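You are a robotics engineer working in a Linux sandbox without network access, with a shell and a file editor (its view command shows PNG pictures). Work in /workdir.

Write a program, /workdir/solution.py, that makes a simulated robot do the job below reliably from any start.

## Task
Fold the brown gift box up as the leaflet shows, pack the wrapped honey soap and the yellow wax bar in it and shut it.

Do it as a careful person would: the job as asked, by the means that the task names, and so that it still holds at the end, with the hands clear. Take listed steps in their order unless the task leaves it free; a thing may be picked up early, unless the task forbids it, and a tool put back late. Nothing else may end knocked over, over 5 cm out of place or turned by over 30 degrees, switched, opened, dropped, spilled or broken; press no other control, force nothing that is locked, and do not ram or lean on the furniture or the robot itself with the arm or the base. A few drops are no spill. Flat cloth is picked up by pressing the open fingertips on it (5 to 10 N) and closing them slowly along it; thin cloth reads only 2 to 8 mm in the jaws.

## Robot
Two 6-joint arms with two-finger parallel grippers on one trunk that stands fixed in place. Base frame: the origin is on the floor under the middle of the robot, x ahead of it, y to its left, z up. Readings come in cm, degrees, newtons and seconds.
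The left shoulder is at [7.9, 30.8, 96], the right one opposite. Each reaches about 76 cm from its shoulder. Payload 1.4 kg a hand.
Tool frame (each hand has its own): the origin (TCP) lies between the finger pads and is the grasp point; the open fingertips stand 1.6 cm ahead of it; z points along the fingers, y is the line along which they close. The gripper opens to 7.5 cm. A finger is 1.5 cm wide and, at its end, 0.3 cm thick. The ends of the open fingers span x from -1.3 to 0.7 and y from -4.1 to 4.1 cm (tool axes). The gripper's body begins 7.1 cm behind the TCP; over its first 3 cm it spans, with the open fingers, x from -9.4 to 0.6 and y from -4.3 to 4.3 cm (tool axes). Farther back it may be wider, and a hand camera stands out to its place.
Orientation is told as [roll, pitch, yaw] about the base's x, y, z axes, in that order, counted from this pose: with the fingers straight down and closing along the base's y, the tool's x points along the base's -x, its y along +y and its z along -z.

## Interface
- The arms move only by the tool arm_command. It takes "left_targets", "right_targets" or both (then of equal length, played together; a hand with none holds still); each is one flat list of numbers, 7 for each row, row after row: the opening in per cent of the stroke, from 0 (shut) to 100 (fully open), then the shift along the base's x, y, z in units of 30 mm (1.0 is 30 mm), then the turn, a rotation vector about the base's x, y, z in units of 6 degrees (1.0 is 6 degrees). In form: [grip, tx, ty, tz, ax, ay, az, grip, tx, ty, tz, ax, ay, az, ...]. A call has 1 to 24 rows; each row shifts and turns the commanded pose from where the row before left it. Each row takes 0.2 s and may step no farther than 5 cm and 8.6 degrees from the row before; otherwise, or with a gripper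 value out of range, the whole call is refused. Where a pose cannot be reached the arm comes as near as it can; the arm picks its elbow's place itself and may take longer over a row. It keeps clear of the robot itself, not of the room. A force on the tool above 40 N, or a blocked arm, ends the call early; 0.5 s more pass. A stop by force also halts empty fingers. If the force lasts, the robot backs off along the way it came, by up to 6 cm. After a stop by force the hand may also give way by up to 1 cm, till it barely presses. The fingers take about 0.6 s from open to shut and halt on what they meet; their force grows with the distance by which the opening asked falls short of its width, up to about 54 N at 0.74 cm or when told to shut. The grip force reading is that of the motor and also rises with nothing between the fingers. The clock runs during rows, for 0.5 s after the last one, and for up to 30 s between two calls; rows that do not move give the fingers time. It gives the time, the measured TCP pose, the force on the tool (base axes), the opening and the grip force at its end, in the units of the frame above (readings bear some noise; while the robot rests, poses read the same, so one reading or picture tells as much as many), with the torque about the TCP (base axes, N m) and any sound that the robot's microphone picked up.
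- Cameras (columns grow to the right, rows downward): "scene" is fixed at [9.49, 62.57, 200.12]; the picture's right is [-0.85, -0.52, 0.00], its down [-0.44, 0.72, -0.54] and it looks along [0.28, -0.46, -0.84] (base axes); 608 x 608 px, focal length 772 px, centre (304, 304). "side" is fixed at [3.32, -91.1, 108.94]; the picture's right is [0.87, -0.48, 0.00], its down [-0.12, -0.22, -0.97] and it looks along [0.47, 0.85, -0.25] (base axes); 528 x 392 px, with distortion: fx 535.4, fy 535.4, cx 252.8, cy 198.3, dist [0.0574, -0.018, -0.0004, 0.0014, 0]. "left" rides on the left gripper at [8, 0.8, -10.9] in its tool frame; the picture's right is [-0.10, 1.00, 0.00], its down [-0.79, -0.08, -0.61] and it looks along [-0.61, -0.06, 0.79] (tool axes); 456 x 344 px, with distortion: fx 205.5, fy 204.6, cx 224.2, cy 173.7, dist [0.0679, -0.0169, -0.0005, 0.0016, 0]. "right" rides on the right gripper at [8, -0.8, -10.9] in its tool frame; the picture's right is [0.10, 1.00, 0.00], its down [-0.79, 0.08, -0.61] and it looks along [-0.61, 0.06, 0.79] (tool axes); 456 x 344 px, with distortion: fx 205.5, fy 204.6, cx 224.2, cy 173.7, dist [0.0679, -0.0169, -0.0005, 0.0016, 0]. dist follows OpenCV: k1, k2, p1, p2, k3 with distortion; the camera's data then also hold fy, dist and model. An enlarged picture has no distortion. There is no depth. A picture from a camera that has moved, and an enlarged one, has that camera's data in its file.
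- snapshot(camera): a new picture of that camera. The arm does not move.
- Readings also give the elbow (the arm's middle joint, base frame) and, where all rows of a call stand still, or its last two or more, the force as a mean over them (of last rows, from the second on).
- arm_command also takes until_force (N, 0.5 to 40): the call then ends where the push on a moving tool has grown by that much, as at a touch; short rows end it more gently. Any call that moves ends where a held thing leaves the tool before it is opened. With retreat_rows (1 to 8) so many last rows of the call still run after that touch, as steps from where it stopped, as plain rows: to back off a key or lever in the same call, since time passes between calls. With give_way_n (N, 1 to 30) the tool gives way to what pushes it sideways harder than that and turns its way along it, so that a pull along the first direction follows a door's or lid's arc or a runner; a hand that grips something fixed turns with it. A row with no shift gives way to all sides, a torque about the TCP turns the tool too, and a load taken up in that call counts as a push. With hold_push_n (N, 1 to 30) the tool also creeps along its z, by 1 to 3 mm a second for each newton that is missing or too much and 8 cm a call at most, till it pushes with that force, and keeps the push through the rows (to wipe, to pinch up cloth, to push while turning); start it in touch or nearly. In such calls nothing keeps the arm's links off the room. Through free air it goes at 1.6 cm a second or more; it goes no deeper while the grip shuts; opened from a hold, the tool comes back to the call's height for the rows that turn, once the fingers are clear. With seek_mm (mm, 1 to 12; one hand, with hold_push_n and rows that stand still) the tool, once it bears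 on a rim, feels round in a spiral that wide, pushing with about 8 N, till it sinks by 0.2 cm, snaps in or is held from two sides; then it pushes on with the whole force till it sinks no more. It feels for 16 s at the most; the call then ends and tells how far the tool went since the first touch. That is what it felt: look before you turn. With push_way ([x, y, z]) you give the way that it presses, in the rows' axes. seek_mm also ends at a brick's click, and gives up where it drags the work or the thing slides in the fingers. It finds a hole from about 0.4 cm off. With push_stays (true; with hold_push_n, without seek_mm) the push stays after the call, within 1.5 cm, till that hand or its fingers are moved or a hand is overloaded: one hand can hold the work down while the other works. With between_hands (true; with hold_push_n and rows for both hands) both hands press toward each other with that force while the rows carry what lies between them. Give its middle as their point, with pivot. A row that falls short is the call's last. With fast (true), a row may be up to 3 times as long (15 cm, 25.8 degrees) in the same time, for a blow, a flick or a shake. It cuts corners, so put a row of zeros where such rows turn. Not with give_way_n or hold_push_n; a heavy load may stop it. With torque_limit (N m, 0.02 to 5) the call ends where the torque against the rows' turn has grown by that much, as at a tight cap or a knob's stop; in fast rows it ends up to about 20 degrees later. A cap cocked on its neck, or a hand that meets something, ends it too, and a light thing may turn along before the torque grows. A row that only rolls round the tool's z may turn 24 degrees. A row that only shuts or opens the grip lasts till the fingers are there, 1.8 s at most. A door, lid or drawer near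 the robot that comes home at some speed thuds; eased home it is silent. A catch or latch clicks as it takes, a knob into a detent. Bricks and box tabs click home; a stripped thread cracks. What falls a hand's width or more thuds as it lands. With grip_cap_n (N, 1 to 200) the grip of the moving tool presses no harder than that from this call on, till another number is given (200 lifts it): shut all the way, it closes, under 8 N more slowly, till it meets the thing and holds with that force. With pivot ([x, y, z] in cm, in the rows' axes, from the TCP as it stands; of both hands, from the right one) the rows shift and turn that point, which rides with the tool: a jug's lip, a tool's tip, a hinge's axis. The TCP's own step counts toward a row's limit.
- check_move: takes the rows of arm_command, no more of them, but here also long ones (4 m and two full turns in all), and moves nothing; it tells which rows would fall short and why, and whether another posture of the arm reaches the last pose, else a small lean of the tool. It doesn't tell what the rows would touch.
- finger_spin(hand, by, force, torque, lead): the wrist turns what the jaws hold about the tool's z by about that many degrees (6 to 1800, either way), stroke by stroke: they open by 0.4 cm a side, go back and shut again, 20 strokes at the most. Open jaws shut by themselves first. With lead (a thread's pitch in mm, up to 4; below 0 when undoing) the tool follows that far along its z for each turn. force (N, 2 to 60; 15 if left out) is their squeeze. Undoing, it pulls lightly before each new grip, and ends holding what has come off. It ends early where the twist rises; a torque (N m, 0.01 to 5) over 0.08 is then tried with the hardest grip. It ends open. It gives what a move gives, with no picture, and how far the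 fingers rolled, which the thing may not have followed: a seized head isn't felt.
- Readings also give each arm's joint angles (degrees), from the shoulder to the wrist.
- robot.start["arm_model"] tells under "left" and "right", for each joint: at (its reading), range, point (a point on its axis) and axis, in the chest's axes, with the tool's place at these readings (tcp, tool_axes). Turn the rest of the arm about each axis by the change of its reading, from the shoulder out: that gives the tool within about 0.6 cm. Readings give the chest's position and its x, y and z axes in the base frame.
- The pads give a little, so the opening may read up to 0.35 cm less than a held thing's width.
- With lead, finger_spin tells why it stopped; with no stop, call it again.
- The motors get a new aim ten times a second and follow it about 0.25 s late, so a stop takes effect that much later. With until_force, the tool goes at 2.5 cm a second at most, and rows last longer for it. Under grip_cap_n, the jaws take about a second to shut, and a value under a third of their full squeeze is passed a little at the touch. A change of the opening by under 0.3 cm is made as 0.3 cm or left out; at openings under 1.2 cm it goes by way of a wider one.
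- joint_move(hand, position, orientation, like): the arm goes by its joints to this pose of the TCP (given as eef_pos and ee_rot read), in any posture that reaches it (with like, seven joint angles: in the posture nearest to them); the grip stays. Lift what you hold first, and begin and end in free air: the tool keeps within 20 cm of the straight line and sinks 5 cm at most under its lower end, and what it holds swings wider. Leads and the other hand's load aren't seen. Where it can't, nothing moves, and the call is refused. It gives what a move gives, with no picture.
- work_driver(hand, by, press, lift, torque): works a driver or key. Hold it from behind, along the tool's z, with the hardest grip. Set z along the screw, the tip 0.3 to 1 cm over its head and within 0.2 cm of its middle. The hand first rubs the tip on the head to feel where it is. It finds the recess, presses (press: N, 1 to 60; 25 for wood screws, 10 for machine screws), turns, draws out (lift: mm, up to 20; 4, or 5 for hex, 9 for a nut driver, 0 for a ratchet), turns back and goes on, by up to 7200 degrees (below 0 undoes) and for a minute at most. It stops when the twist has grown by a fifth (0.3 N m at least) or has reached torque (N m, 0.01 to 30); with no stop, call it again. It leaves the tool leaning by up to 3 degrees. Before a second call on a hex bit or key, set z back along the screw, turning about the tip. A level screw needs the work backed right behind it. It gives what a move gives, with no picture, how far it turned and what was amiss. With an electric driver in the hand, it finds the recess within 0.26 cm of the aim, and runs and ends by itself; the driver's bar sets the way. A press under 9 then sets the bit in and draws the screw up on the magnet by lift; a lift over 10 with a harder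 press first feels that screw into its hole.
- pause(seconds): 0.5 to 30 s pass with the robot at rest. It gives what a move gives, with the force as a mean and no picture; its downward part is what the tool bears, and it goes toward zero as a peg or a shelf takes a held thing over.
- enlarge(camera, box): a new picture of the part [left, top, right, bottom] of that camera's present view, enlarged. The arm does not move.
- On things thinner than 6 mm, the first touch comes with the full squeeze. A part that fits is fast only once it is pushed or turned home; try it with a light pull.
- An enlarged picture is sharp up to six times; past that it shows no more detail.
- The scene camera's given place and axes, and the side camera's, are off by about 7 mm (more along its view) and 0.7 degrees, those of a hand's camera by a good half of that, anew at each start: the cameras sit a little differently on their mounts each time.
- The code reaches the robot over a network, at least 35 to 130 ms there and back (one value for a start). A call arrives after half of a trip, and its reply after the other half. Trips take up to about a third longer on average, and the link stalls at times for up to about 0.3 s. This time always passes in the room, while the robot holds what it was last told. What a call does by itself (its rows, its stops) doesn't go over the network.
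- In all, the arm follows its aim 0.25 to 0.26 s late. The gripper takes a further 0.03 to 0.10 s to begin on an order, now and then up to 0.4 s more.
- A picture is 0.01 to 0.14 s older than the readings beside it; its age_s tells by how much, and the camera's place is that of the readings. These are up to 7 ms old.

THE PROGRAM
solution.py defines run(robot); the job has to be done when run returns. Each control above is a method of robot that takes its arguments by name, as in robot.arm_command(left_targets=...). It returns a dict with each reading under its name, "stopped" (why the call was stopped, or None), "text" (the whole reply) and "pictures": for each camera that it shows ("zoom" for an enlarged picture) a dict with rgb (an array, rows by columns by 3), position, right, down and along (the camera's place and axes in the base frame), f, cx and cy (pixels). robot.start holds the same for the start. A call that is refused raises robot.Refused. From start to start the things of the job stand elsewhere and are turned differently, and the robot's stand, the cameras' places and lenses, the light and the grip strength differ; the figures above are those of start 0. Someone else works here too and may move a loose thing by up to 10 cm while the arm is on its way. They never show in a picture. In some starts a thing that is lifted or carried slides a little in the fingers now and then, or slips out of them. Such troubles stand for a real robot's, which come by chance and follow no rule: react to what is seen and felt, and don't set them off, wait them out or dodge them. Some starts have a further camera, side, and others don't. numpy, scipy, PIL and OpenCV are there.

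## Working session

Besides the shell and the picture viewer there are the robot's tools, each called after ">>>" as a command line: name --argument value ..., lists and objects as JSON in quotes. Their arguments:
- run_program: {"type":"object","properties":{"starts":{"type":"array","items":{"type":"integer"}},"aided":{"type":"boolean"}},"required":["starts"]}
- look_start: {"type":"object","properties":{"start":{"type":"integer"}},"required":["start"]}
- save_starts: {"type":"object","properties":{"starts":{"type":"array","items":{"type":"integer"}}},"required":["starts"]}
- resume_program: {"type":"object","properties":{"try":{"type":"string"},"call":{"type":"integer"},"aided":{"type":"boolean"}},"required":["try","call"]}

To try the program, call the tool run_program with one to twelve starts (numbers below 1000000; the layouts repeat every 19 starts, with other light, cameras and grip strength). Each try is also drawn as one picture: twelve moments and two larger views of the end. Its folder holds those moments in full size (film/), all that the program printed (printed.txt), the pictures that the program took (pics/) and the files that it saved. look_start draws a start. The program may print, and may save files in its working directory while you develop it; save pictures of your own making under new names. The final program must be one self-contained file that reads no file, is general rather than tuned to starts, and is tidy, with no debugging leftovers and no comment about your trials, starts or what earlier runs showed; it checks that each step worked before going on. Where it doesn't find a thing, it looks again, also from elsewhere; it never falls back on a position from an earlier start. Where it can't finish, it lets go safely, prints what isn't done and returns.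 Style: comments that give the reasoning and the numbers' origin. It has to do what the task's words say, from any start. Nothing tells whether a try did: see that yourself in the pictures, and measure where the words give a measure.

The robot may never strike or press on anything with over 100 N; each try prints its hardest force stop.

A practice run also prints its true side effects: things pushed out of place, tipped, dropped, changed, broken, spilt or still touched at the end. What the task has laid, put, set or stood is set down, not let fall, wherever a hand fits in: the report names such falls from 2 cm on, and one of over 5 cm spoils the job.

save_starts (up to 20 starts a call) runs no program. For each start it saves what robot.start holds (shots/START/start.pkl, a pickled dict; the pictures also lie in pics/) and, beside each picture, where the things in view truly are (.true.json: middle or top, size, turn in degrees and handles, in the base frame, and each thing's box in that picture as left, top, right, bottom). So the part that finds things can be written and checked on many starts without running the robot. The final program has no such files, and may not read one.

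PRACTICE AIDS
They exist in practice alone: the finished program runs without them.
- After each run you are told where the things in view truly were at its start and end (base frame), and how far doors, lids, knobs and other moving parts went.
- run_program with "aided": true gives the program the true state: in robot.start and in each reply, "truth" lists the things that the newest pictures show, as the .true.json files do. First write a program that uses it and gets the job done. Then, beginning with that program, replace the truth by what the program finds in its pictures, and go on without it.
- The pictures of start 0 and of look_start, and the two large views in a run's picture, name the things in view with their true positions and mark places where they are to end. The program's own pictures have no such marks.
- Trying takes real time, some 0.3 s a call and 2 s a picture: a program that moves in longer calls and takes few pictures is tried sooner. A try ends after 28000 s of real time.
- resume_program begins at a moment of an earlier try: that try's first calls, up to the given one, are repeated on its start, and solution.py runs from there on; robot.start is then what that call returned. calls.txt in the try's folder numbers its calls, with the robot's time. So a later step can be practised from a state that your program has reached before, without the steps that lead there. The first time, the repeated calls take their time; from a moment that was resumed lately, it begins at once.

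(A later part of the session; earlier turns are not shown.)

```bash
cd /workdir; cat fin/45_table* fin/50_survey* fin/90_run*
```

```text
# ======================================================================================
# The table and the two bars.
# ======================================================================================

GRID_X, GRID_Y = np.arange(6, 90), np.arange(-66, 67)
GRID = block(GRID_X, GRID_Y, (TABLE,)).reshape(len(GRID_X), len(GRID_Y), 3)


def disc(radius):
    span = np.arange(-8, 9)
    return (np.hypot(span[:, None], span) <= radius).astype(np.float32)


def cloth_like(picture):
    """Sunlight makes the cloth a little warmer; the lawn beside the table is greener."""
    return ramp((0.11, 0.2), np.abs(picture.tint - (0.03, 0.04)), 0.02).min(axis=2)


def yellow(picture):
    """Against the cloth, log G/B is 0.1 for card, 0.2 for the soap, 0.5 to 1 for the wax.
    In the box's shade, lit by the card around it, card reads up to 0.5 and the wax near 1."""
    shade = np.clip(4.9 - picture.light, 0, 1.6)
    return ramp(picture.tint[..., 1] - picture.tint[..., 0], 0.33 + 0.22 * shade, 0.08)


def wax_like(picture):
    return np.maximum(yellow(picture), np.minimum(picture.cream, 0.5))


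def soap_like(picture):
    """Anything redder than sunlit cloth, but for the wax; the card looks like this too."""
    return np.minimum(ramp(picture.tint[..., 0], 0.135, 0.05), -yellow(picture))


def band_like(picture):
    """The soap's white paper band: redder than cloth, less yellow than card, not dark."""
    return np.minimum.reduce([soap_like(picture), ramp(picture.light, 4.3, 0.2), -picture.cream,
                              ramp(picture.tint[..., 0] - picture.tint[..., 1], -0.05, 0.04)])


def from_above(pictures, colour, height=0, frames=None):
    """What the pictures show at each cell of the grid, steep views counting most. Left out is
    what the robot hides and, if its frames are given, what lies in line with the card."""
    points, total, weights = (GRID + height * Z).reshape(-1, 3), 0, 1e-4
    for picture in pictures:
        eye = picture.eye[:3, 3]
        seen = picture.sample(picture.clear, points) > 0.99
        if frames is not None:
            seen[seen] = np.isinf(first_hit(frames, eye, points[seen] - eye))
        weight = seen * unit(points - eye)[:, 2] ** 4
        total, weights = total + weight * picture.sample(colour(picture), points), weights + weight
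    return (total / weights).reshape(GRID.shape[:2]).astype(np.float32)


def large_patches(cells):
    """The connected parts of a map that are wider and larger than a bar and its shadow."""
    solid = cv2.morphologyEx(cells.astype(np.uint8), cv2.MORPH_OPEN, np.ones((7, 7)))
    count, labels = cv2.connectedComponents(solid)
    return np.isin(labels, [i for i in range(1, count) if np.sum(labels == i) > 200])


def grown(cells, radius):
    return cv2.dilate(cells.astype(np.uint8), disc(radius).astype(np.uint8)) > 0


def commonest(numbers):
    """The whole number that has most of these next to it."""
    return np.convolve(np.bincount(numbers, minlength=3), (1, 2, 1), "same").argmax()


class Table:
    """How far each spot lies inside the table's edge, and how far from the leaflet."""

    def __init__(self, pictures, shape):
        cloth = from_above(pictures, cloth_like)
        # The robot's dark stand, which reaches to x = 14, can pass for cloth.
        green = large_patches((cloth > 0.5) & (GRID[..., 0] > 14))
        # The table stands square to the robot; each edge is where most rows of cloth end.
        near, right, left = (commonest(rows[rows.any(axis=1)].argmax(axis=1))
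                             for rows in (green.T, green, green[:, ::-1]))
        self.near_edge, top = GRID_X[near], np.zeros_like(green)
        top[near:, right:len(GRID_Y) - left] = True
        card = on_blank(apply(inverse(on_table(*shape[:3])), GRID))
        # What stands on the table hides the cloth under it from all sides. It must stay as it
        # is, and the robot's own stand is in the way as well.
        covered = top & (cloth < -0.6) & ~grown(card, 1)
        fixed = (grown(large_patches(covered), 2) & covered) | (norm(GRID[..., :2]) < 9)
        self.edge, self.free = (distance_transform_edt(cells) - distance_transform_edt(~cells)
                                for cells in (top, ~fixed))

    @staticmethod
    def read(chart, points):
        cells = (points - GRID[0, 0]).reshape(-1, 3).T[:2]
        return map_coordinates(chart, cells, order=1, mode="nearest").reshape(points.shape[:-1])

    def inside(self, points):
        return self.read(self.edge, points)

    def room(self, points):
        return self.read(self.free, points)


class Bar:
    """A cuboid with its length along the x of its pose. Its looks are parts of it: a length
    and that part's colour."""

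    # Lines of sight are laid through these points around it, one to each 0.2 square cm.
    PATCH = block(*[np.arange(-8, 8.1, 0.45)] * 2, (0,)) @ rot(Z, 20)
    PATCH = PATCH[norm(PATCH) < 8]

    def __init__(self, name, size, looks, table):
        self.name, self.size, self.looks, self.table = name, np.array(size), looks, table
        self.pose = None

    def lying(self, x, y, yaw, on=0):
        return shifted(on_table(x, y, yaw), (on + self.size[2] / 2) * Z)

    def distance(self, points):
        """Of points from the bar's footprint."""
        return norm(np.maximum(np.abs(apply(inverse(self.pose), points)) - self.size / 2, 0)[..., :2])

    def sights(self, pictures, frames, spot, colour):
        """Lines of sight around a spot: their origins and directions, how far they run till
        they meet the card, how like the colour they look, and how much they count."""
        rows = []
        for picture in pictures:
            eye, points = picture.eye[:3, 3], spot + self.PATCH
            rays = unit(points - eye)
            depth = first_hit(frames, eye, rays)
            keep = picture.sample(picture.clear, points) > 0.99
            # The soap doesn't stand out from the leaflet, and only its band does from the card.
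            if colour is not wax_like:
                keep &= self.table.room(eye + rays * (TABLE - eye[2]) / rays[:, 2:]) > 0
            if colour is soap_like:
                keep &= np.isinf(depth)
            # Flat views count less, as do those with fewer than 6 pixels to a cm.
            weight = rays[:, 2] ** 2 * min(picture.f / norm(spot - eye) / 6, 1)
            rows.append(np.c_[np.tile(eye, (len(rays), 1)), rays, depth,
                              picture.sample(colour(picture), points), weight][keep])
        return np.concatenate(rows).astype(np.float32)

    def cover(self, places, sights, length, grow=0):
        """[place, sight]: does the line meet that length of the bar before it meets the card?
        The sides count half, for they may lie in deep shade."""
        half, faces = self.size / 2 + grow, []
        for i in range(3):
            axis = places[:, :3, i].astype(np.float32)
            slope = axis @ sights[:, 3:6].T + 1e-9
            middle = ((axis * places[:, :3, 3]).sum(axis=1, keepdims=True) - axis @ sights[:, :3].T) / slope
            span = half[i] / np.abs(slope)
            faces.append((middle - span, middle + span, middle, slope))
        enter, leave, middle, slope = zip(*faces)
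        met = np.max(enter, axis=0)
        inside = np.minimum(np.minimum(np.min(leave, axis=0), sights[:, 6]) - met,
                            length / 2 + grow - np.abs((met - middle[0]) * slope[0]) + 9 * (length == self.size[0]))
        return np.clip(inside / 0.5 + 0.5, 0, 1) * np.where(met == enter[2], 1, 0.5)

    def fit(self, pictures, frames, guess, known):
        """The pose near a guess in which the bar's outline takes in most of its colours, and how
        well it parts them from the rest (0 to 1). A known pose is kept unless they speak against it."""
        views = [(length, self.sights(pictures, frames, guess[:3, 3], colour)) for length, colour in self.looks]
        offset, turns = ZERO, (0,) if known else (0, 45, 90, 135)
        for step, sparse in ((1, 5), (0.6, 3), (0.25, 1), (0.1, 1)):
            # A turn of 12 degrees moves the bar's end by about 1 cm.
            grid = block(*[step * np.arange(-2, 3)] * 3) * (1, 1, 12)
            offsets = offset + np.concatenate([grid + deg * Z for deg in turns])
            trials = np.array([guess @ pose(rot(Z, deg), (x, y, 0)) for x, y, deg in offsets])
            scores = sum(self.cover(trials, sights[::sparse], length) @ sights[::sparse, 7:].prod(axis=1)
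                         for length, sights in views)
            best = np.argmax(sparse * scores - known * offsets ** 2 @ (1, 4, 0.05))
            place, offset, turns = trials[best], offsets[best], (0,)
        qualities = []
        for length, sights in views:
            core, skin, around = (self.cover(place[None], sights, length, grow)[0] for grow in (-0.2, 0.3, 1))
            core, rim = core * sights[:, 8], (around > 0.4) * (skin == 0) * sights[:, 8]
            # A look counts if a fair part of it is seen, and of what lies around it.
            if min(core.sum(), rim.sum()) > 0.3 * length * self.size[1]:
                qualities.append((core / core.sum() - rim / rim.sum()) @ (sights[:, 7] > 0))
            elif length == self.looks[-1][0]:
                return place, 0
        return place, min(qualities)

    def guesses(self, pictures, frames, within):
        """Where the bar was; then spots where its colours stand out from their surroundings."""
        if self.pose is not None:
            yield self.pose
        mark, ring = 0, disc(7.5) - disc(6)
        for _, colour in self.looks:
            chart = from_above(pictures, colour, self.size[2] / 2, frames if colour is soap_like else None)
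            mark = (mark + cv2.filter2D(chart, -1, disc(1.5) / disc(1.5).sum())
                    - 2 * cv2.filter2D(np.maximum(chart, 0), -1, ring / ring.sum()))
        mark[(self.table.edge < 4) | (self.table.free < 2) | (GRID[..., 0] > 80)] = -9
        if self.pose is not None:
            mark[norm(GRID - self.pose[:3, 3]) > within] = -9
        for _ in range(5):
            spot = GRID[np.unravel_index(mark.argmax(), mark.shape)]
            mark[norm(GRID - spot) < 4] = -9
            yield self.lying(*spot[:2], 0, CARD * np.isfinite(first_hit(frames[:1], spot + Z, -Z[None]))[0])

    def find(self, pictures, shape, within=200):
        """Look for the bar lying within so many cm of where it was; tell whether it is there."""
        dev_find(self, pictures, shape, within)  #DEV
        frames, best, needed = panel_frames(shape), None, 0.6
        for guess in self.guesses(pictures, frames, within):
            # The three pictures that show the spot best: unhidden, and large.
            spot, known = guess[:3, 3], guess is self.pose
            shown = {p: p.sample(p.clear, spot + block((-3, 0, 3), (-3, 0, 3), (0,))).mean() for p in pictures}
            near = sorted((p for p in pictures if shown[p] > 0.3),
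                          key=lambda p: (shown[p] < 0.7, norm(p.eye[:3, 3] - spot) / p.f))[:3]
            if near and needed < 0.8:
                fitted, quality = self.fit(near, frames, guess, known)
                dev_bar(self, near, fitted, quality)  #DEV
                if quality + 0.1 * known > needed:
                    best, needed = fitted, quality + 0.1 * known
        if best is not None:
            self.pose = best
        return best is not None


def both_bars(table):
    return [Bar("soap", (7.8, 5.1, 2.1), ((7.8, soap_like), (3.7, band_like)), table),
            Bar("wax bar", (8.6, 3.6, 1.7), ((8.6, wax_like),), table)]


# ======================================================================================
# The survey: measure the arms' errors on the flat blank and map the table.
# ======================================================================================

# Poses of the left hand, mirrored for the right: the fingertips' x, y and height, the lean
# toward its own side, the lean back toward the robot, and the fins' turn from straight ahead
# toward the middle. They differ enough in every joint to tell the errors apart.
ASIDE = (34, 36, 19, 25, 0, 25)
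SURVEY = ((34, 14, 17, 10, 10, 45), (36, 5, 14, 20, 0, 0), (33, 3, 12, 5, -5, -40),
          (42, 0, 13, 12, 30, 0), (41, 10, 12, 50, 5, -10), (38, 18, 11, 64, 0, 5),
          (34, 16, 13, 35, 0, 60), (32, 10, 14, 15, 10, 95), (44, 18, 15, 25, 30, 30),
          (33, 36, 17, 0, 0, 70), (45, 32, 19, 5, 25, 0))
# From these the hand sees its own side of the table and stays clear of a box that stands up.
SIDE_VIEWS = ((27, 34, 19, 0, -15, 0), (42, 36, 19, 0, 15, 0), (36, 24, 19, 15, 0, 10),
              (30, 28, 19, 0, 0, 90))


def leaning(arm, side=0, back=0, turn=0):
    return rot(X, -arm.side * side) @ rot(Y, -back) @ rot(Z, -arm.side * turn) @ DOWN


def hand_pose(arm, x, y, height, *lean):
    return tool_at(np.array([x, arm.side * y, TABLE + height]), leaning(arm, *lean))


def park(hands, *arms):
    """Out of the scene camera's way, with the hand's camera on the middle of the table."""
    for arm in arms:
        hands.travel(arm, To(hand_pose(arm, *ASIDE), OPEN, ZERO, TIP))
        if arm.stopped:
            log("recount", arm.name, hands.lag(arm))  #DEV
            if norm(hands.lag(arm)) > 0.3:
                arm.recount(hands.reading)
            arm.stopped = False


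def survey(hands, eyes, moved):
    """Find the flat blank, calibrate on it, and return the pictures that were taken."""
    pictures = []
    park(hands, *hands.arms)
    for arm in hands.arms:
        pictures.append(eyes.shoot("scene", np.array([45, 0, TABLE]), 60))
        own = []
        for place in SURVEY:
            hands.travel(arm, hand_pose(arm, *place))
            own.append(eyes.shoot(arm.name))
        used = 0
        for picture in pictures[-1:] + own:
            if eyes.absorb([picture], moved):
                moved, used = 0.01, used + 1
        if used < 6:
            raise Trouble("the flat blank was not found")
        eyes.measure_fingertips(arm, own)
        pictures += own
        park(hands, arm)
    pictures.append(eyes.shoot("scene"))
    eyes.absorb(pictures[-1:], moved)
    eyes.relocate(pictures)
    return pictures


# ======================================================================================
# The job: the leaflet's steps in their order, each checked and, if need be, done again.
# ======================================================================================

# What a step is called, what does it, what tells that it is done, and what looks anew at
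# all that it may have moved.
Step = namedtuple("Step", "name do done review")


class Job:
    def __init__(self, robot):
        self.hands = Hands(robot)
        self.eyes = Eyes(self.hands)
        self.table = self.first_place = self.place = self.swept = None
        self.bars = []
        self.laid_in = {}       # the bars that are in the box, with their poses in its frame
        self.locked = []        # the arms on whose sides the wall has clicked home


def withdraw(job):
    """Get both hands out of whatever they were doing, dropping nothing."""
    hands = job.hands
    for arm in hands.arms:
        let_go(hands, arm)
        trail, arm.trail = arm.trail, []
        if trail and hands.gap(arm) > 1:     # a bar is still held: take it back and lay it down
            hands.travel(arm, *trail[::-1], step=1)
        if hands.gap(arm) > arm.aim.gap + 0.1:
            hands.grip(arm, min(hands.gap(arm) + 1.4, OPEN))
    for arm in hands.arms:
        tool = arm.aim.pose
        if norm(difference(tool, hand_pose(arm, *ASIDE))[:3]) > 3:
            # Back along the fingers, then up over the standing lid, which is 22 cm high.
            back = shifted(tool, -8 * tool[:3, 2])
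            hands.travel(arm, back, shifted(back, max(0, TABLE + 25 - back[2, 3]) * Z), step=1.5)
        park(hands, arm)


def find_box(job, folds):
    """Look for the box from the parking places and, failing that, from others."""
    hands = job.hands
    for place in (ASIDE, *SIDE_VIEWS):
        for arm in hands.arms:
            hands.travel(arm, hand_pose(arm, *place))
        if job.eyes.glance(3, folds) or job.eyes.absorb(job.eyes.pictures, 30, folds):
            return park(hands, *hands.arms)
    raise Trouble("the box was not found")


def steps(job):
    eyes, left, right = job.eyes, job.hands.left, job.hands.right

    def folding(name, do, least, *panels, **loose):
        """Done when these panels stand at least at that angle."""
        folds = {**loose, **{panel: (0, 115) for panel in panels}}
        return Step(name, do, lambda: all(eyes.angle(panel) > least for panel in panels),
                    lambda: find_box(job, {**loose_walls(job), **folds}))

    def find_bars():
        find_box(job, {})
        for bar in job.bars:
            if bar not in job.laid_in:
                look_for(job, bar)
                note_if_inside(job, bar)
        if job.laid_in:
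            check_contents(job, left)

    # The least angles lie some 15 degrees under those at which a well folded panel stays.
    yield Step("lay the blank out", partial(arrange, job), lambda: not eyes.calibrating, lambda: None)
    yield folding("fold the back wall", partial(fold_back_wall, job), 60, "back", front=(0, 0), tuck=(0, 50))
    yield folding("fold the front wall", partial(fold_front_wall, job), 66, "front")
    yield Step("turn the box", partial(turn_box, job), lambda: not out_of_place(job, 1.7),
               lambda: find_box(job, loose_walls(job)))
    for arm in (right, left):
        yield folding(f"fold the {arm.name} ears", partial(fold_ears, job, arm), 68,
                      f"{arm.name} front ear", f"{arm.name} back ear")
    for arm in (right, left):
        yield Step(f"lock the {arm.name} side", partial(fold_side, job, arm), lambda: arm in job.locked,
                   lambda: find_box(job, side_folds(job, arm)))
    yield Step("pack the soap and the wax bar", partial(pack, job),
               lambda: all(packed(job, bar) for bar in job.bars), find_bars)
    for arm in (right, left):
        yield folding(f"fold the {arm.name} wing", partial(fold_wing, job, arm), 88, f"{arm.name} wing")
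    yield folding("fold the tuck", partial(fold_tuck, job, left), 36, "tuck", lid=(-10, 40))
    yield Step("shut the lid", partial(shut_lid, job, left),
               lambda: eyes.angle("lid") > 82 and eyes.angle("tuck") > 80, lambda: find_box(job, LID_FOLDS))


def attempt(job, step, tries=7):
    """Do a step till it is seen to be done. After any mishap, withdraw and look afresh."""
    upset = False
    for left in range(tries, -1, -1):
        try:
            if upset:
                withdraw(job)
                step.review()
                upset = False
            if step.done():
                return True
            if left:
                log("STEP", step.name, tries - left)  #DEV
                step.do()
        except Exception as mishap:
            print(f"Trying to {step.name}: {mishap}.")
            dev_mishap(job, mishap)  #DEV
            upset = True
    return False


def run(robot):
    job = Job(robot)
    for step in steps(job):
        if skip_step():  #DEV
            continue  #DEV
        if not attempt(job, step):
            print(f"Not done: could not {step.name}; the steps after that were left undone.")
            log("GAVE UP", step.name)  #DEV
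            try:
                withdraw(job)
            except Trouble as trouble:
                print(f"The hands could not be withdrawn: {trouble}.")
            return
        if end_step(job):  #DEV
            return  #DEV
    print("The box is folded, packed and shut.")
```

```bash
cd /workdir; cat fin/55_arrange*; cat fin/70_pack*
```

```text
# ======================================================================================
# Arranging the table. The hands lean well only from their own sides, so the blank is
# folded in two places: first with its lid to one side, then turned with its lid far.
# ======================================================================================

FLAT_RIM = RIM_POINT[::4] * (1, 1, 0)
BASE_RIM = RIM_POINT[np.abs(RIM_POINT[:, 1]) < 5.6][::3] * (1, 1, 0)    # with both walls up
# Spots to press on: the middles of the larger panels.
PRESS_SPOTS = np.array([(u * s, v, CARD) for s in (1, -1) for u, v in (
    (5, -8.5), (5, 0), (5, 8.5), (4.5, 17), (4, 25), (11.3, -8.3), (11.3, 8.3), (10.8, 17.5),
    (12.5, 0), (19, 0))])
PACKING_LEANS = (33, 30, 36, 26)    # at which the hand fits between the front wall and the lid


def route(table, start, goal, rim, middle=ZERO):
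    """Poses from start to goal that keep a rim off the leaflet, and what that way costs.
    The way may bulge to any side."""
    turn, a, b = wrap(yaw_of(goal) - yaw_of(start)), apply(start, middle), apply(goal, middle)
    shares = np.linspace(0, 1, 2 + int(norm(b - a) / 1.2 + abs(turn) / 4))
    straight = np.array([shifted(about(a, Z, s * turn), s * (b - a)) @ start for s in shares])
    rims, bow = np.array([apply(m, rim) for m in straight]), sin(180 * shares)[:, None]

    def cost(bulge):
        room = table.room(rims + (bow * bulge)[:, None]).min(axis=1)
        inside = table.inside(a + shares[:, None] * (b - a) + bow * bulge)
        return (np.mean(np.maximum(1.5 - room, 0) ** 2) * 10 + np.mean(np.maximum(7 - inside, 0) ** 2)
                + 0.1 * norm(bulge))

    bulge = min(block((-5, -2.5, 0, 3), (-6, -3, 0, 3, 6), (0,)), key=cost)
    return [shifted(m, k * bulge) for m, k in zip(straight, bow)], cost(bulge)


def choose_places(table, box):
    """Where to fold the walls, and where to do the rest: the poses that suit the arms best,
    with the floor on the table and room behind the box."""
    def second_cost(x):
        room = table.room(block((x + 6,), (-12, -6, 0, 6, 12), (0,))).min()
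        return abs(x - 38) + 2 * max(0, 11 - room) + 3 * max(0, 8 - table.inside(x * X))

    second = on_table(min(np.arange(35, 40.1, 0.5), key=second_cost), 0, -90)

    def first_cost(place):
        return (0.3 * abs(place[0, 3] - 33) + max(0, 8 - table.inside(place[:3, 3]))
                + 0.04 * abs(wrap(yaw_of(place) - yaw_of(box)))
                + route(table, box, place, FLAT_RIM, CENTROID)[1]
                + route(table, place, second, BASE_RIM)[1])

    return min((on_table(x, 0, yaw) for x in (31.5, 33, 34.5) for yaw in (5, 175)), key=first_cost), second


def pointing(arm, place):
    """The shut fingertip at a place. The farther that is, the more the hand has to lean."""
    away = (place - arm.points[1]) * (1, 1, 0)
    bearing = np.degrees(np.arctan2(away[1], away[0]))
    lean = np.interp(norm(away), (25, 40, 50, 60, 68), (0, 8, 20, 34, 43))
    return tool_at(place, rot(Z, bearing) @ rot(Y, -lean) @ rot(Z, -0.55 * bearing) @ DOWN)


def drag(hands, tracks):
    """Press a fingertip of each given arm on something and move it along its track. The pads
    grip (friction 1) better than things do on the cloth (0.7)."""
    paths = {arm: [pointing(arm, place) for place in track] for arm, track in tracks.items()}

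    def all_move(waypoints, step):
        first, *second = (waypoints(arm, path) for arm, path in paths.items())
        hands.move(next(iter(paths)), *first, beside=sum(second, []), step=step)

    def pulling(arm, path):
        return [To(m, force=6 * (0.7 * way - Z)) for m, way in zip(path[1:], unit(np.diff(tracks[arm], axis=0)))]

    for arm in paths:
        arm.bias = np.zeros(6)
    all_move(lambda arm, path: [To(shifted(path[0], 7 * Z), 0, ZERO, TIP)], 3)
    all_move(lambda arm, path: [shifted(path[0], Z)], 2)
    all_move(lambda arm, path: [path[0], To(force=-6 * Z)], 0.4)
    all_move(pulling, 3)
    # Lift from where the fingers are, not from where they were aimed, or they drag on.
    all_move(lambda arm, path: [To(hands.where(arm), force=-6 * Z), To(force=ZERO),
                                shifted(hands.where(arm), Z), shifted(hands.where(arm), 9 * Z)], 3)


def plan_stroke(job, way):
    """Two fingertip tracks, far apart, that carry the blank along as much of a way as can be."""
    hands, table = job.hands, job.table
    tracks = np.stack([apply(m, PRESS_SPOTS) for m in way], axis=1)
    # The fingers creep over the card by up to a third of their way, and must not leave it.
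    crept = np.stack([apply(inverse(m), apply(m, PRESS_SPOTS) * 4 / 3 - tracks[:, 0] / 3) for m in way], axis=1)
    usable = on_blank(crept) & (table.inside(tracks) > 2.5) & (table.room(tracks) > 11) & (tracks[..., 0] > 26)
    left, right = (usable & (norm(tracks[..., :2] - arm.points[1, :2]) < 58)
                   & (arm.side * tracks[..., 1] > -9) for arm in hands.arms)
    apart = tracks[:, None, :, 1] - tracks[None, :, :, 1]
    counts = np.cumprod(left[:, None] & right[None] & (apart > 19), axis=2)[..., :14].sum(axis=2)
    merit = counts + 0.2 * np.minimum(norm(tracks[:, None, 0] - tracks[None, :, 0]), 32)
    for best in np.argsort(-merit, axis=None)[:25]:
        pair = np.unravel_index(best, merit.shape)
        count = counts[pair]
        stroke = {arm: tracks[i, :count] for arm, i in zip(hands.arms, pair)}
        if count > 1 and all(arm.reaches([pointing(arm, p) for p in track[::-3]] + [pointing(arm, track[0])])
                             for arm, track in stroke.items()):
            return stroke, way[count - 1]
    raise Trouble("the hands find no hold on the blank")


def place_blank(job, goal, leeway=1):
    hands, eyes = job.hands, job.eyes
    for leeway in leeway + np.maximum(np.arange(12) - 5, 0) / 5:     # less strict after many strokes
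        miss = difference(goal, eyes.box)
        if norm(miss[:3]) < 1.2 * leeway and abs(miss[5]) < 4 * leeway:
            return
        stroke, end = plan_stroke(job, route(job.table, eyes.box, goal, FLAT_RIM, CENTROID)[0])
        log("stroke", *[t[i][:2] for t in stroke.values() for i in (0, -1)], "to", end[:2, 3], yaw_of(end))  #DEV
        drag(hands, stroke)
        eyes.expect(end)
        eyes.look(moved=3)
    raise Trouble("the blank does not follow the fingers")


def grasp_on(bar, flip, lean):
    """The hand's pose in a bar's frame: across its width, the fingertips 0.75 over its bottom."""
    return tool_at((0.75 - bar.size[2] / 2) * Z, rot(Z, flip) @ rot(Y, -lean) @ DOWN)


def nearer_arm(hands, bar):
    return hands.left if bar.pose[1, 3] > 0 else hands.right


def footprint(bar, place):
    """The first two coordinates of the bar's four corners."""
    return apply(place, block((-1, 1), (-1, 1), (0,)) * bar.size / 2)[:, :2]


def in_box(job, bar):
    middle = apply(inverse(job.eyes.box), bar.pose[:3, 3])
    return bool(job.locked) and (np.abs(middle[:2]) < (SIDE, WALL)).all()


def plan_grasp(job, bar, leans, onward):
    """A grasp that is in reach, as are the poses to which onward(grasp) carries the bar."""
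    arm = nearer_arm(job.hands, bar)
    for flip in sorted((0, 180), key=lambda flip: abs(wrap(yaw_of(bar.pose) + flip))):
        for lean in leans if abs(wrap(yaw_of(bar.pose) + flip)) < 100 else ():
            grasp = grasp_on(bar, flip, lean)
            poses = [m @ grasp for m in [shifted(bar.pose, 7 * Z), bar.pose] + onward(grasp)]
            body = np.array([apply(m, hand_parts(OPEN)[2]) for m in poses[:2]])
            if job.table.room(body).min() > -2 and job.hands.can_follow(arm, poses):
                return grasp
    return None


def peer_into_box(job, arm):
    """Pictures, among them one of the box's whole floor. For that the hand has to be turned,
    which it does beside the box, where its fins clear the lid."""
    x, y = job.eyes.box[0, 3] - 4.5, arm.side * job.eyes.box[1, 3]
    beside = hand_pose(arm, x, y + 27, 15, 8, 10, 85)
    job.hands.travel(arm, To(beside, OPEN), hand_pose(arm, x, y + 9, 12, 8, 10, 85))
    job.eyes.glance()
    job.hands.travel(arm, beside)
    park(job.hands, arm)
    return job.eyes.pictures


def look_for(job, bar, within=15):
    """Find a bar from where the hands are, else from a few other places at their own sides."""
    hands, eyes = job.hands, job.eyes
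    arm = nearer_arm(hands, bar) if bar.pose is not None else hands.left
    if bar.find([eyes.shoot(arm.name)], eyes.shape, within):
        return
    park(hands, *hands.arms)
    pictures = [eyes.shoot("scene", np.array([45, 0, TABLE]), 60)]
    for arm in (arm, hands.other(arm)):
        for place in SIDE_VIEWS:
            if bar.find(pictures, eyes.shape):
                return park(hands, *hands.arms)
            hands.travel(arm, hand_pose(arm, *place))
            pictures.append(eyes.shoot(arm.name))
        park(hands, arm)
        if job.locked:
            pictures += peer_into_box(job, arm)
    if not bar.find(pictures, eyes.shape):
        raise Trouble(f"the {bar.name} was not found")


def hover_over(hands, arm, tool, gap):
    """Go to 7 cm over a pose, in an arch."""
    hover = shifted(tool, 7 * Z)
    arch = min(8, norm(difference(hover, arm.aim.pose)[:2]) / 2)
    hands.travel(arm, To(blend(arm.aim.pose, shifted(hover, arch * Z), 0.7), gap, ZERO, TIP), hover)


def pick_up(job, bar, leans, onward, gap=OPEN):
    """Grip a bar where it lies. Returns the arm and the grasp, or None if none is in reach."""
    hands = job.hands
    for _ in range(4):
        arm, before = nearer_arm(hands, bar), bar.pose
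        grasp = plan_grasp(job, bar, leans, onward)
        if grasp is None:
            return None
        # Someone may move the bar meanwhile, so look again from right above it. In the box
        # it can't be seen well from there, but it can't have gone far either.
        hover_over(hands, arm, bar.pose @ grasp, gap)
        if not in_box(job, bar):
            look_for(job, bar)
        if bar.pose[:3, 0] @ before[:3, 0] < 0:
            bar.pose = bar.pose @ pose(rot(Z, 180))
        moved = difference(bar.pose, before)
        if norm(moved[:3]) > 1.5 or norm(moved[3:]) > 12:
            continue
        hover_over(hands, arm, bar.pose @ grasp, gap)       # glare may have made it look from elsewhere
        hands.move(arm, shifted(bar.pose @ grasp, 2.5 * Z), step=1.5)
        hands.settle(arm)
        hands.move(arm, bar.pose @ grasp, step=0.8)
        hands.settle(arm)
        if abs(hands.grip(arm, 0, 20) - bar.size[1]) < 0.6:
            arm.trail = [arm.aim.pose]
            return arm, grasp
        let_loose(hands, arm, gap)
        if in_box(job, bar):
            break
        look_for(job, bar)
    raise Trouble(f"the {bar.name} could not be gripped")


def carry(job, arm, bar, grasp, places, step):
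    """Take the bar in the jaws through these places."""
    for place in places:
        job.hands.move(arm, place @ grasp, step=step)
        if job.hands.gap(arm) < bar.size[1] - 0.6:
            raise Trouble(f"the {bar.name} slipped out")
        arm.trail.append(arm.aim.pose)
        bar.pose = place
    job.hands.settle(arm)


def let_loose(hands, arm, gap):
    arm.trail = []
    hands.grip(arm, min(gap, OPEN))
    hands.travel(arm, shifted(arm.aim.pose, 7 * Z), step=1.5)


def in_the_way(job, bar):
    """Does the bar lie where the card or the hands will come low over the table?"""
    zone = block(np.arange(22, 56), np.arange(-33, 34), (TABLE,))
    return bar.distance(zone).min() < 1 or bar.distance(job.swept).min() < 2.5


def spare_places(job, bar):
    """Places at the bar's side of the table that are out of the way, the handiest first."""
    side, trial = nearer_arm(job.hands, bar).side, copy(bar)
    others = np.array([b.pose[:3, 3] for b in job.bars if b is not bar])
    spots = block(np.arange(30, 58, 2), side * np.arange(24, 50, 1.5), (TABLE,))
    for spot in sorted(spots, key=lambda spot: norm(spot - (40, side * 39, TABLE))):
        trial.pose = bar.lying(*spot[:2], 0)
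        if (job.table.inside(spot) > 5 and job.table.room(spot) > 13 and norm(others - spot).min() > 12
                and not in_the_way(job, trial)):
            yield trial.pose


def draw_aside(job, bar):
    """Where a bar can't be gripped, draw it toward the hand's side with a fingertip on its top."""
    arm, top = nearer_arm(job.hands, bar), apply(bar.pose, bar.size * Z / 2)
    pull = unit((np.array([42, 32 * arm.side, 0]) - top) * (1, 1, 0))
    drag(job.hands, {arm: top + np.arange(0, 10, 1.2)[:, None] * pull})
    bar.pose = shifted(bar.pose, 8 * pull)
    look_for(job, bar)
    park(job.hands, arm)


def set_aside(job, bar):
    """Carry a bar, a centimetre over the table, to where it is out of the way and lies straight."""
    hands = job.hands
    place = next(spare_places(job, bar), None)
    if place is None:
        raise Trouble(f"there is no room for the {bar.name}")

    def onward(grasp):
        goal = place @ pose(rot(Z, 0 if grasp[1, 1] > 0 else 180))
        return [shifted(blend(bar.pose, goal, share), Z) for share in np.linspace(0, 1, 5)] + [goal]

    held = pick_up(job, bar, (12, 0, 24, 32), onward)
    if not held:
        return draw_aside(job, bar)
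    arm, grasp = held
    *over, goal = onward(grasp)
    carry(job, arm, bar, grasp, over, 2)
    carry(job, arm, bar, grasp, [goal], 0.4)
    let_loose(hands, arm, bar.size[1] + 1.6)
    look_for(job, bar)
    park(hands, arm)


def arrange(job):
    """Find everything, set the bars aside and bring the blank to its first place."""
    hands, eyes = job.hands, job.eyes
    eyes.floor = []
    pictures = survey(hands, eyes, moved=30)
    job.table = Table(pictures, eyes.shape)
    eyes.ignore_floor(job.table.near_edge)
    job.bars = both_bars(job.table)
    for bar in job.bars:
        if not bar.find(pictures, eyes.shape):
            look_for(job, bar)
    first, job.place = choose_places(job.table, eyes.box)
    job.first_place = first
    log("places", first[:2, 3], yaw_of(first), job.place[:2, 3])  #DEV
    job.swept = np.concatenate(
        [apply(m, FLAT_RIM) for m in route(job.table, eyes.box, first, FLAT_RIM, CENTROID)[0]]
        + [apply(m, BASE_RIM) for m in route(job.table, first, job.place, BASE_RIM)[0]])
    for bar in job.bars:
        for _ in range(4):
            if not in_the_way(job, bar) and plan_grasp(job, bar, PACKING_LEANS, lambda grasp: []) is not None:
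                break
            set_aside(job, bar)
    eyes.look(moved=1)
    place_blank(job, first)
    # The fine work is done here, so this is where the arms should be known best.
    survey(hands, eyes, moved=0.3)
    place_blank(job, first)
    eyes.begin_folding()


# ======================================================================================
# Packing. The bars lie side by side, front to back, clear of the wings and the tuck.
# ======================================================================================

def packed(job, bar):
    """The wings come down as far in as u = 7.1, the tuck as far as v = -4.7."""
    if bar not in job.laid_in:
        return False
    u, v = footprint(bar, job.laid_in[bar]).T
    return np.abs(u).max() < 6.9 and v.min() > -4.7 and v.max() < WALL + 1


def slot_for(job, bar):
    """The u at which to lay a bar: on the side where it comes from, unless that is taken.
    It leaves 2 cm between the bars, for a finger."""
    taken = [place[0, 3] for other, place in job.laid_in.items() if other is not bar]
    return -np.sign(taken[0] if taken else nearer_arm(job.hands, bar).side) * (5.35 - bar.size[1] / 2)


def note_if_inside(job, bar):
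    if in_box(job, bar):
        job.laid_in[bar] = inverse(job.eyes.box) @ bar.pose


def follow_box(job):
    for bar, place in job.laid_in.items():
        bar.pose = job.eyes.box @ place


def check_contents(job, arm):
    """See where the bars that were laid in lie now."""
    pictures = peer_into_box(job, arm)
    follow_box(job)
    for bar in list(job.laid_in):
        del job.laid_in[bar]
        if not bar.find(pictures, job.eyes.shape, within=12):
            look_for(job, bar)
        note_if_inside(job, bar)


def pack(job):
    """Lay the next bar in, or lay one again that lies badly."""
    hands, eyes = job.hands, job.eyes
    put_back(job)
    follow_box(job)
    bar = next(bar for bar in job.bars if not packed(job, bar))
    job.laid_in.pop(bar, None)
    slot, side, inside = slot_for(job, bar), nearer_arm(hands, bar).side, in_box(job, bar)
    if not inside and (np.abs(footprint(bar, inverse(eyes.box) @ bar.pose)) - (SIDE, WALL)).max(axis=1).min() < 5:
        return draw_aside(job, bar)     # there is no room for a finger between it and the box

    def way(grasp):
        """Low over the table till near the box, over its side wall, and down its middle."""
        return [eyes.box @ pose(rot(Z, 90 if grasp[1, 1] > 0 else -90), (u, v, w + bar.size[2] / 2))
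                for u, v, w in ((-side * 21, -1.5, 1), (-side * 19, -1.5, 8.3), (slot, -1.5, 8.3), (slot, 0, 7.8),
                                (slot, 0, 1.2), (slot, 0.35, 0.8), (slot, 0.35, CARD))]

    def onward(grasp):
        return [shifted(bar.pose, Z)] + way(grasp)[4 * inside:]

    held = pick_up(job, bar, PACKING_LEANS, onward, bar.size[1] + 1.4 if inside else OPEN)
    if not held and inside:
        raise Trouble(f"the {bar.name} lies so that the hand cannot take it again")
    if not held:
        return set_aside(job, bar)
    arm, grasp = held
    carry(job, arm, bar, grasp, onward(grasp)[:2], 2)
    if not inside:
        eyes.glance()       # someone may have moved the box meanwhile
        carry(job, arm, bar, grasp, way(grasp)[1:4], 2)
    carry(job, arm, bar, grasp, way(grasp)[4:6], 1)
    carry(job, arm, bar, grasp, way(grasp)[6:], 0.3)
    arm.trail = []
    hands.grip(arm, bar.size[1] + 1)
    note_if_inside(job, bar)
    hands.travel(arm, *[place @ grasp for place in way(grasp)[4:0:-1]], step=1.5)
    check_contents(job, arm)
    eyes.look()
```

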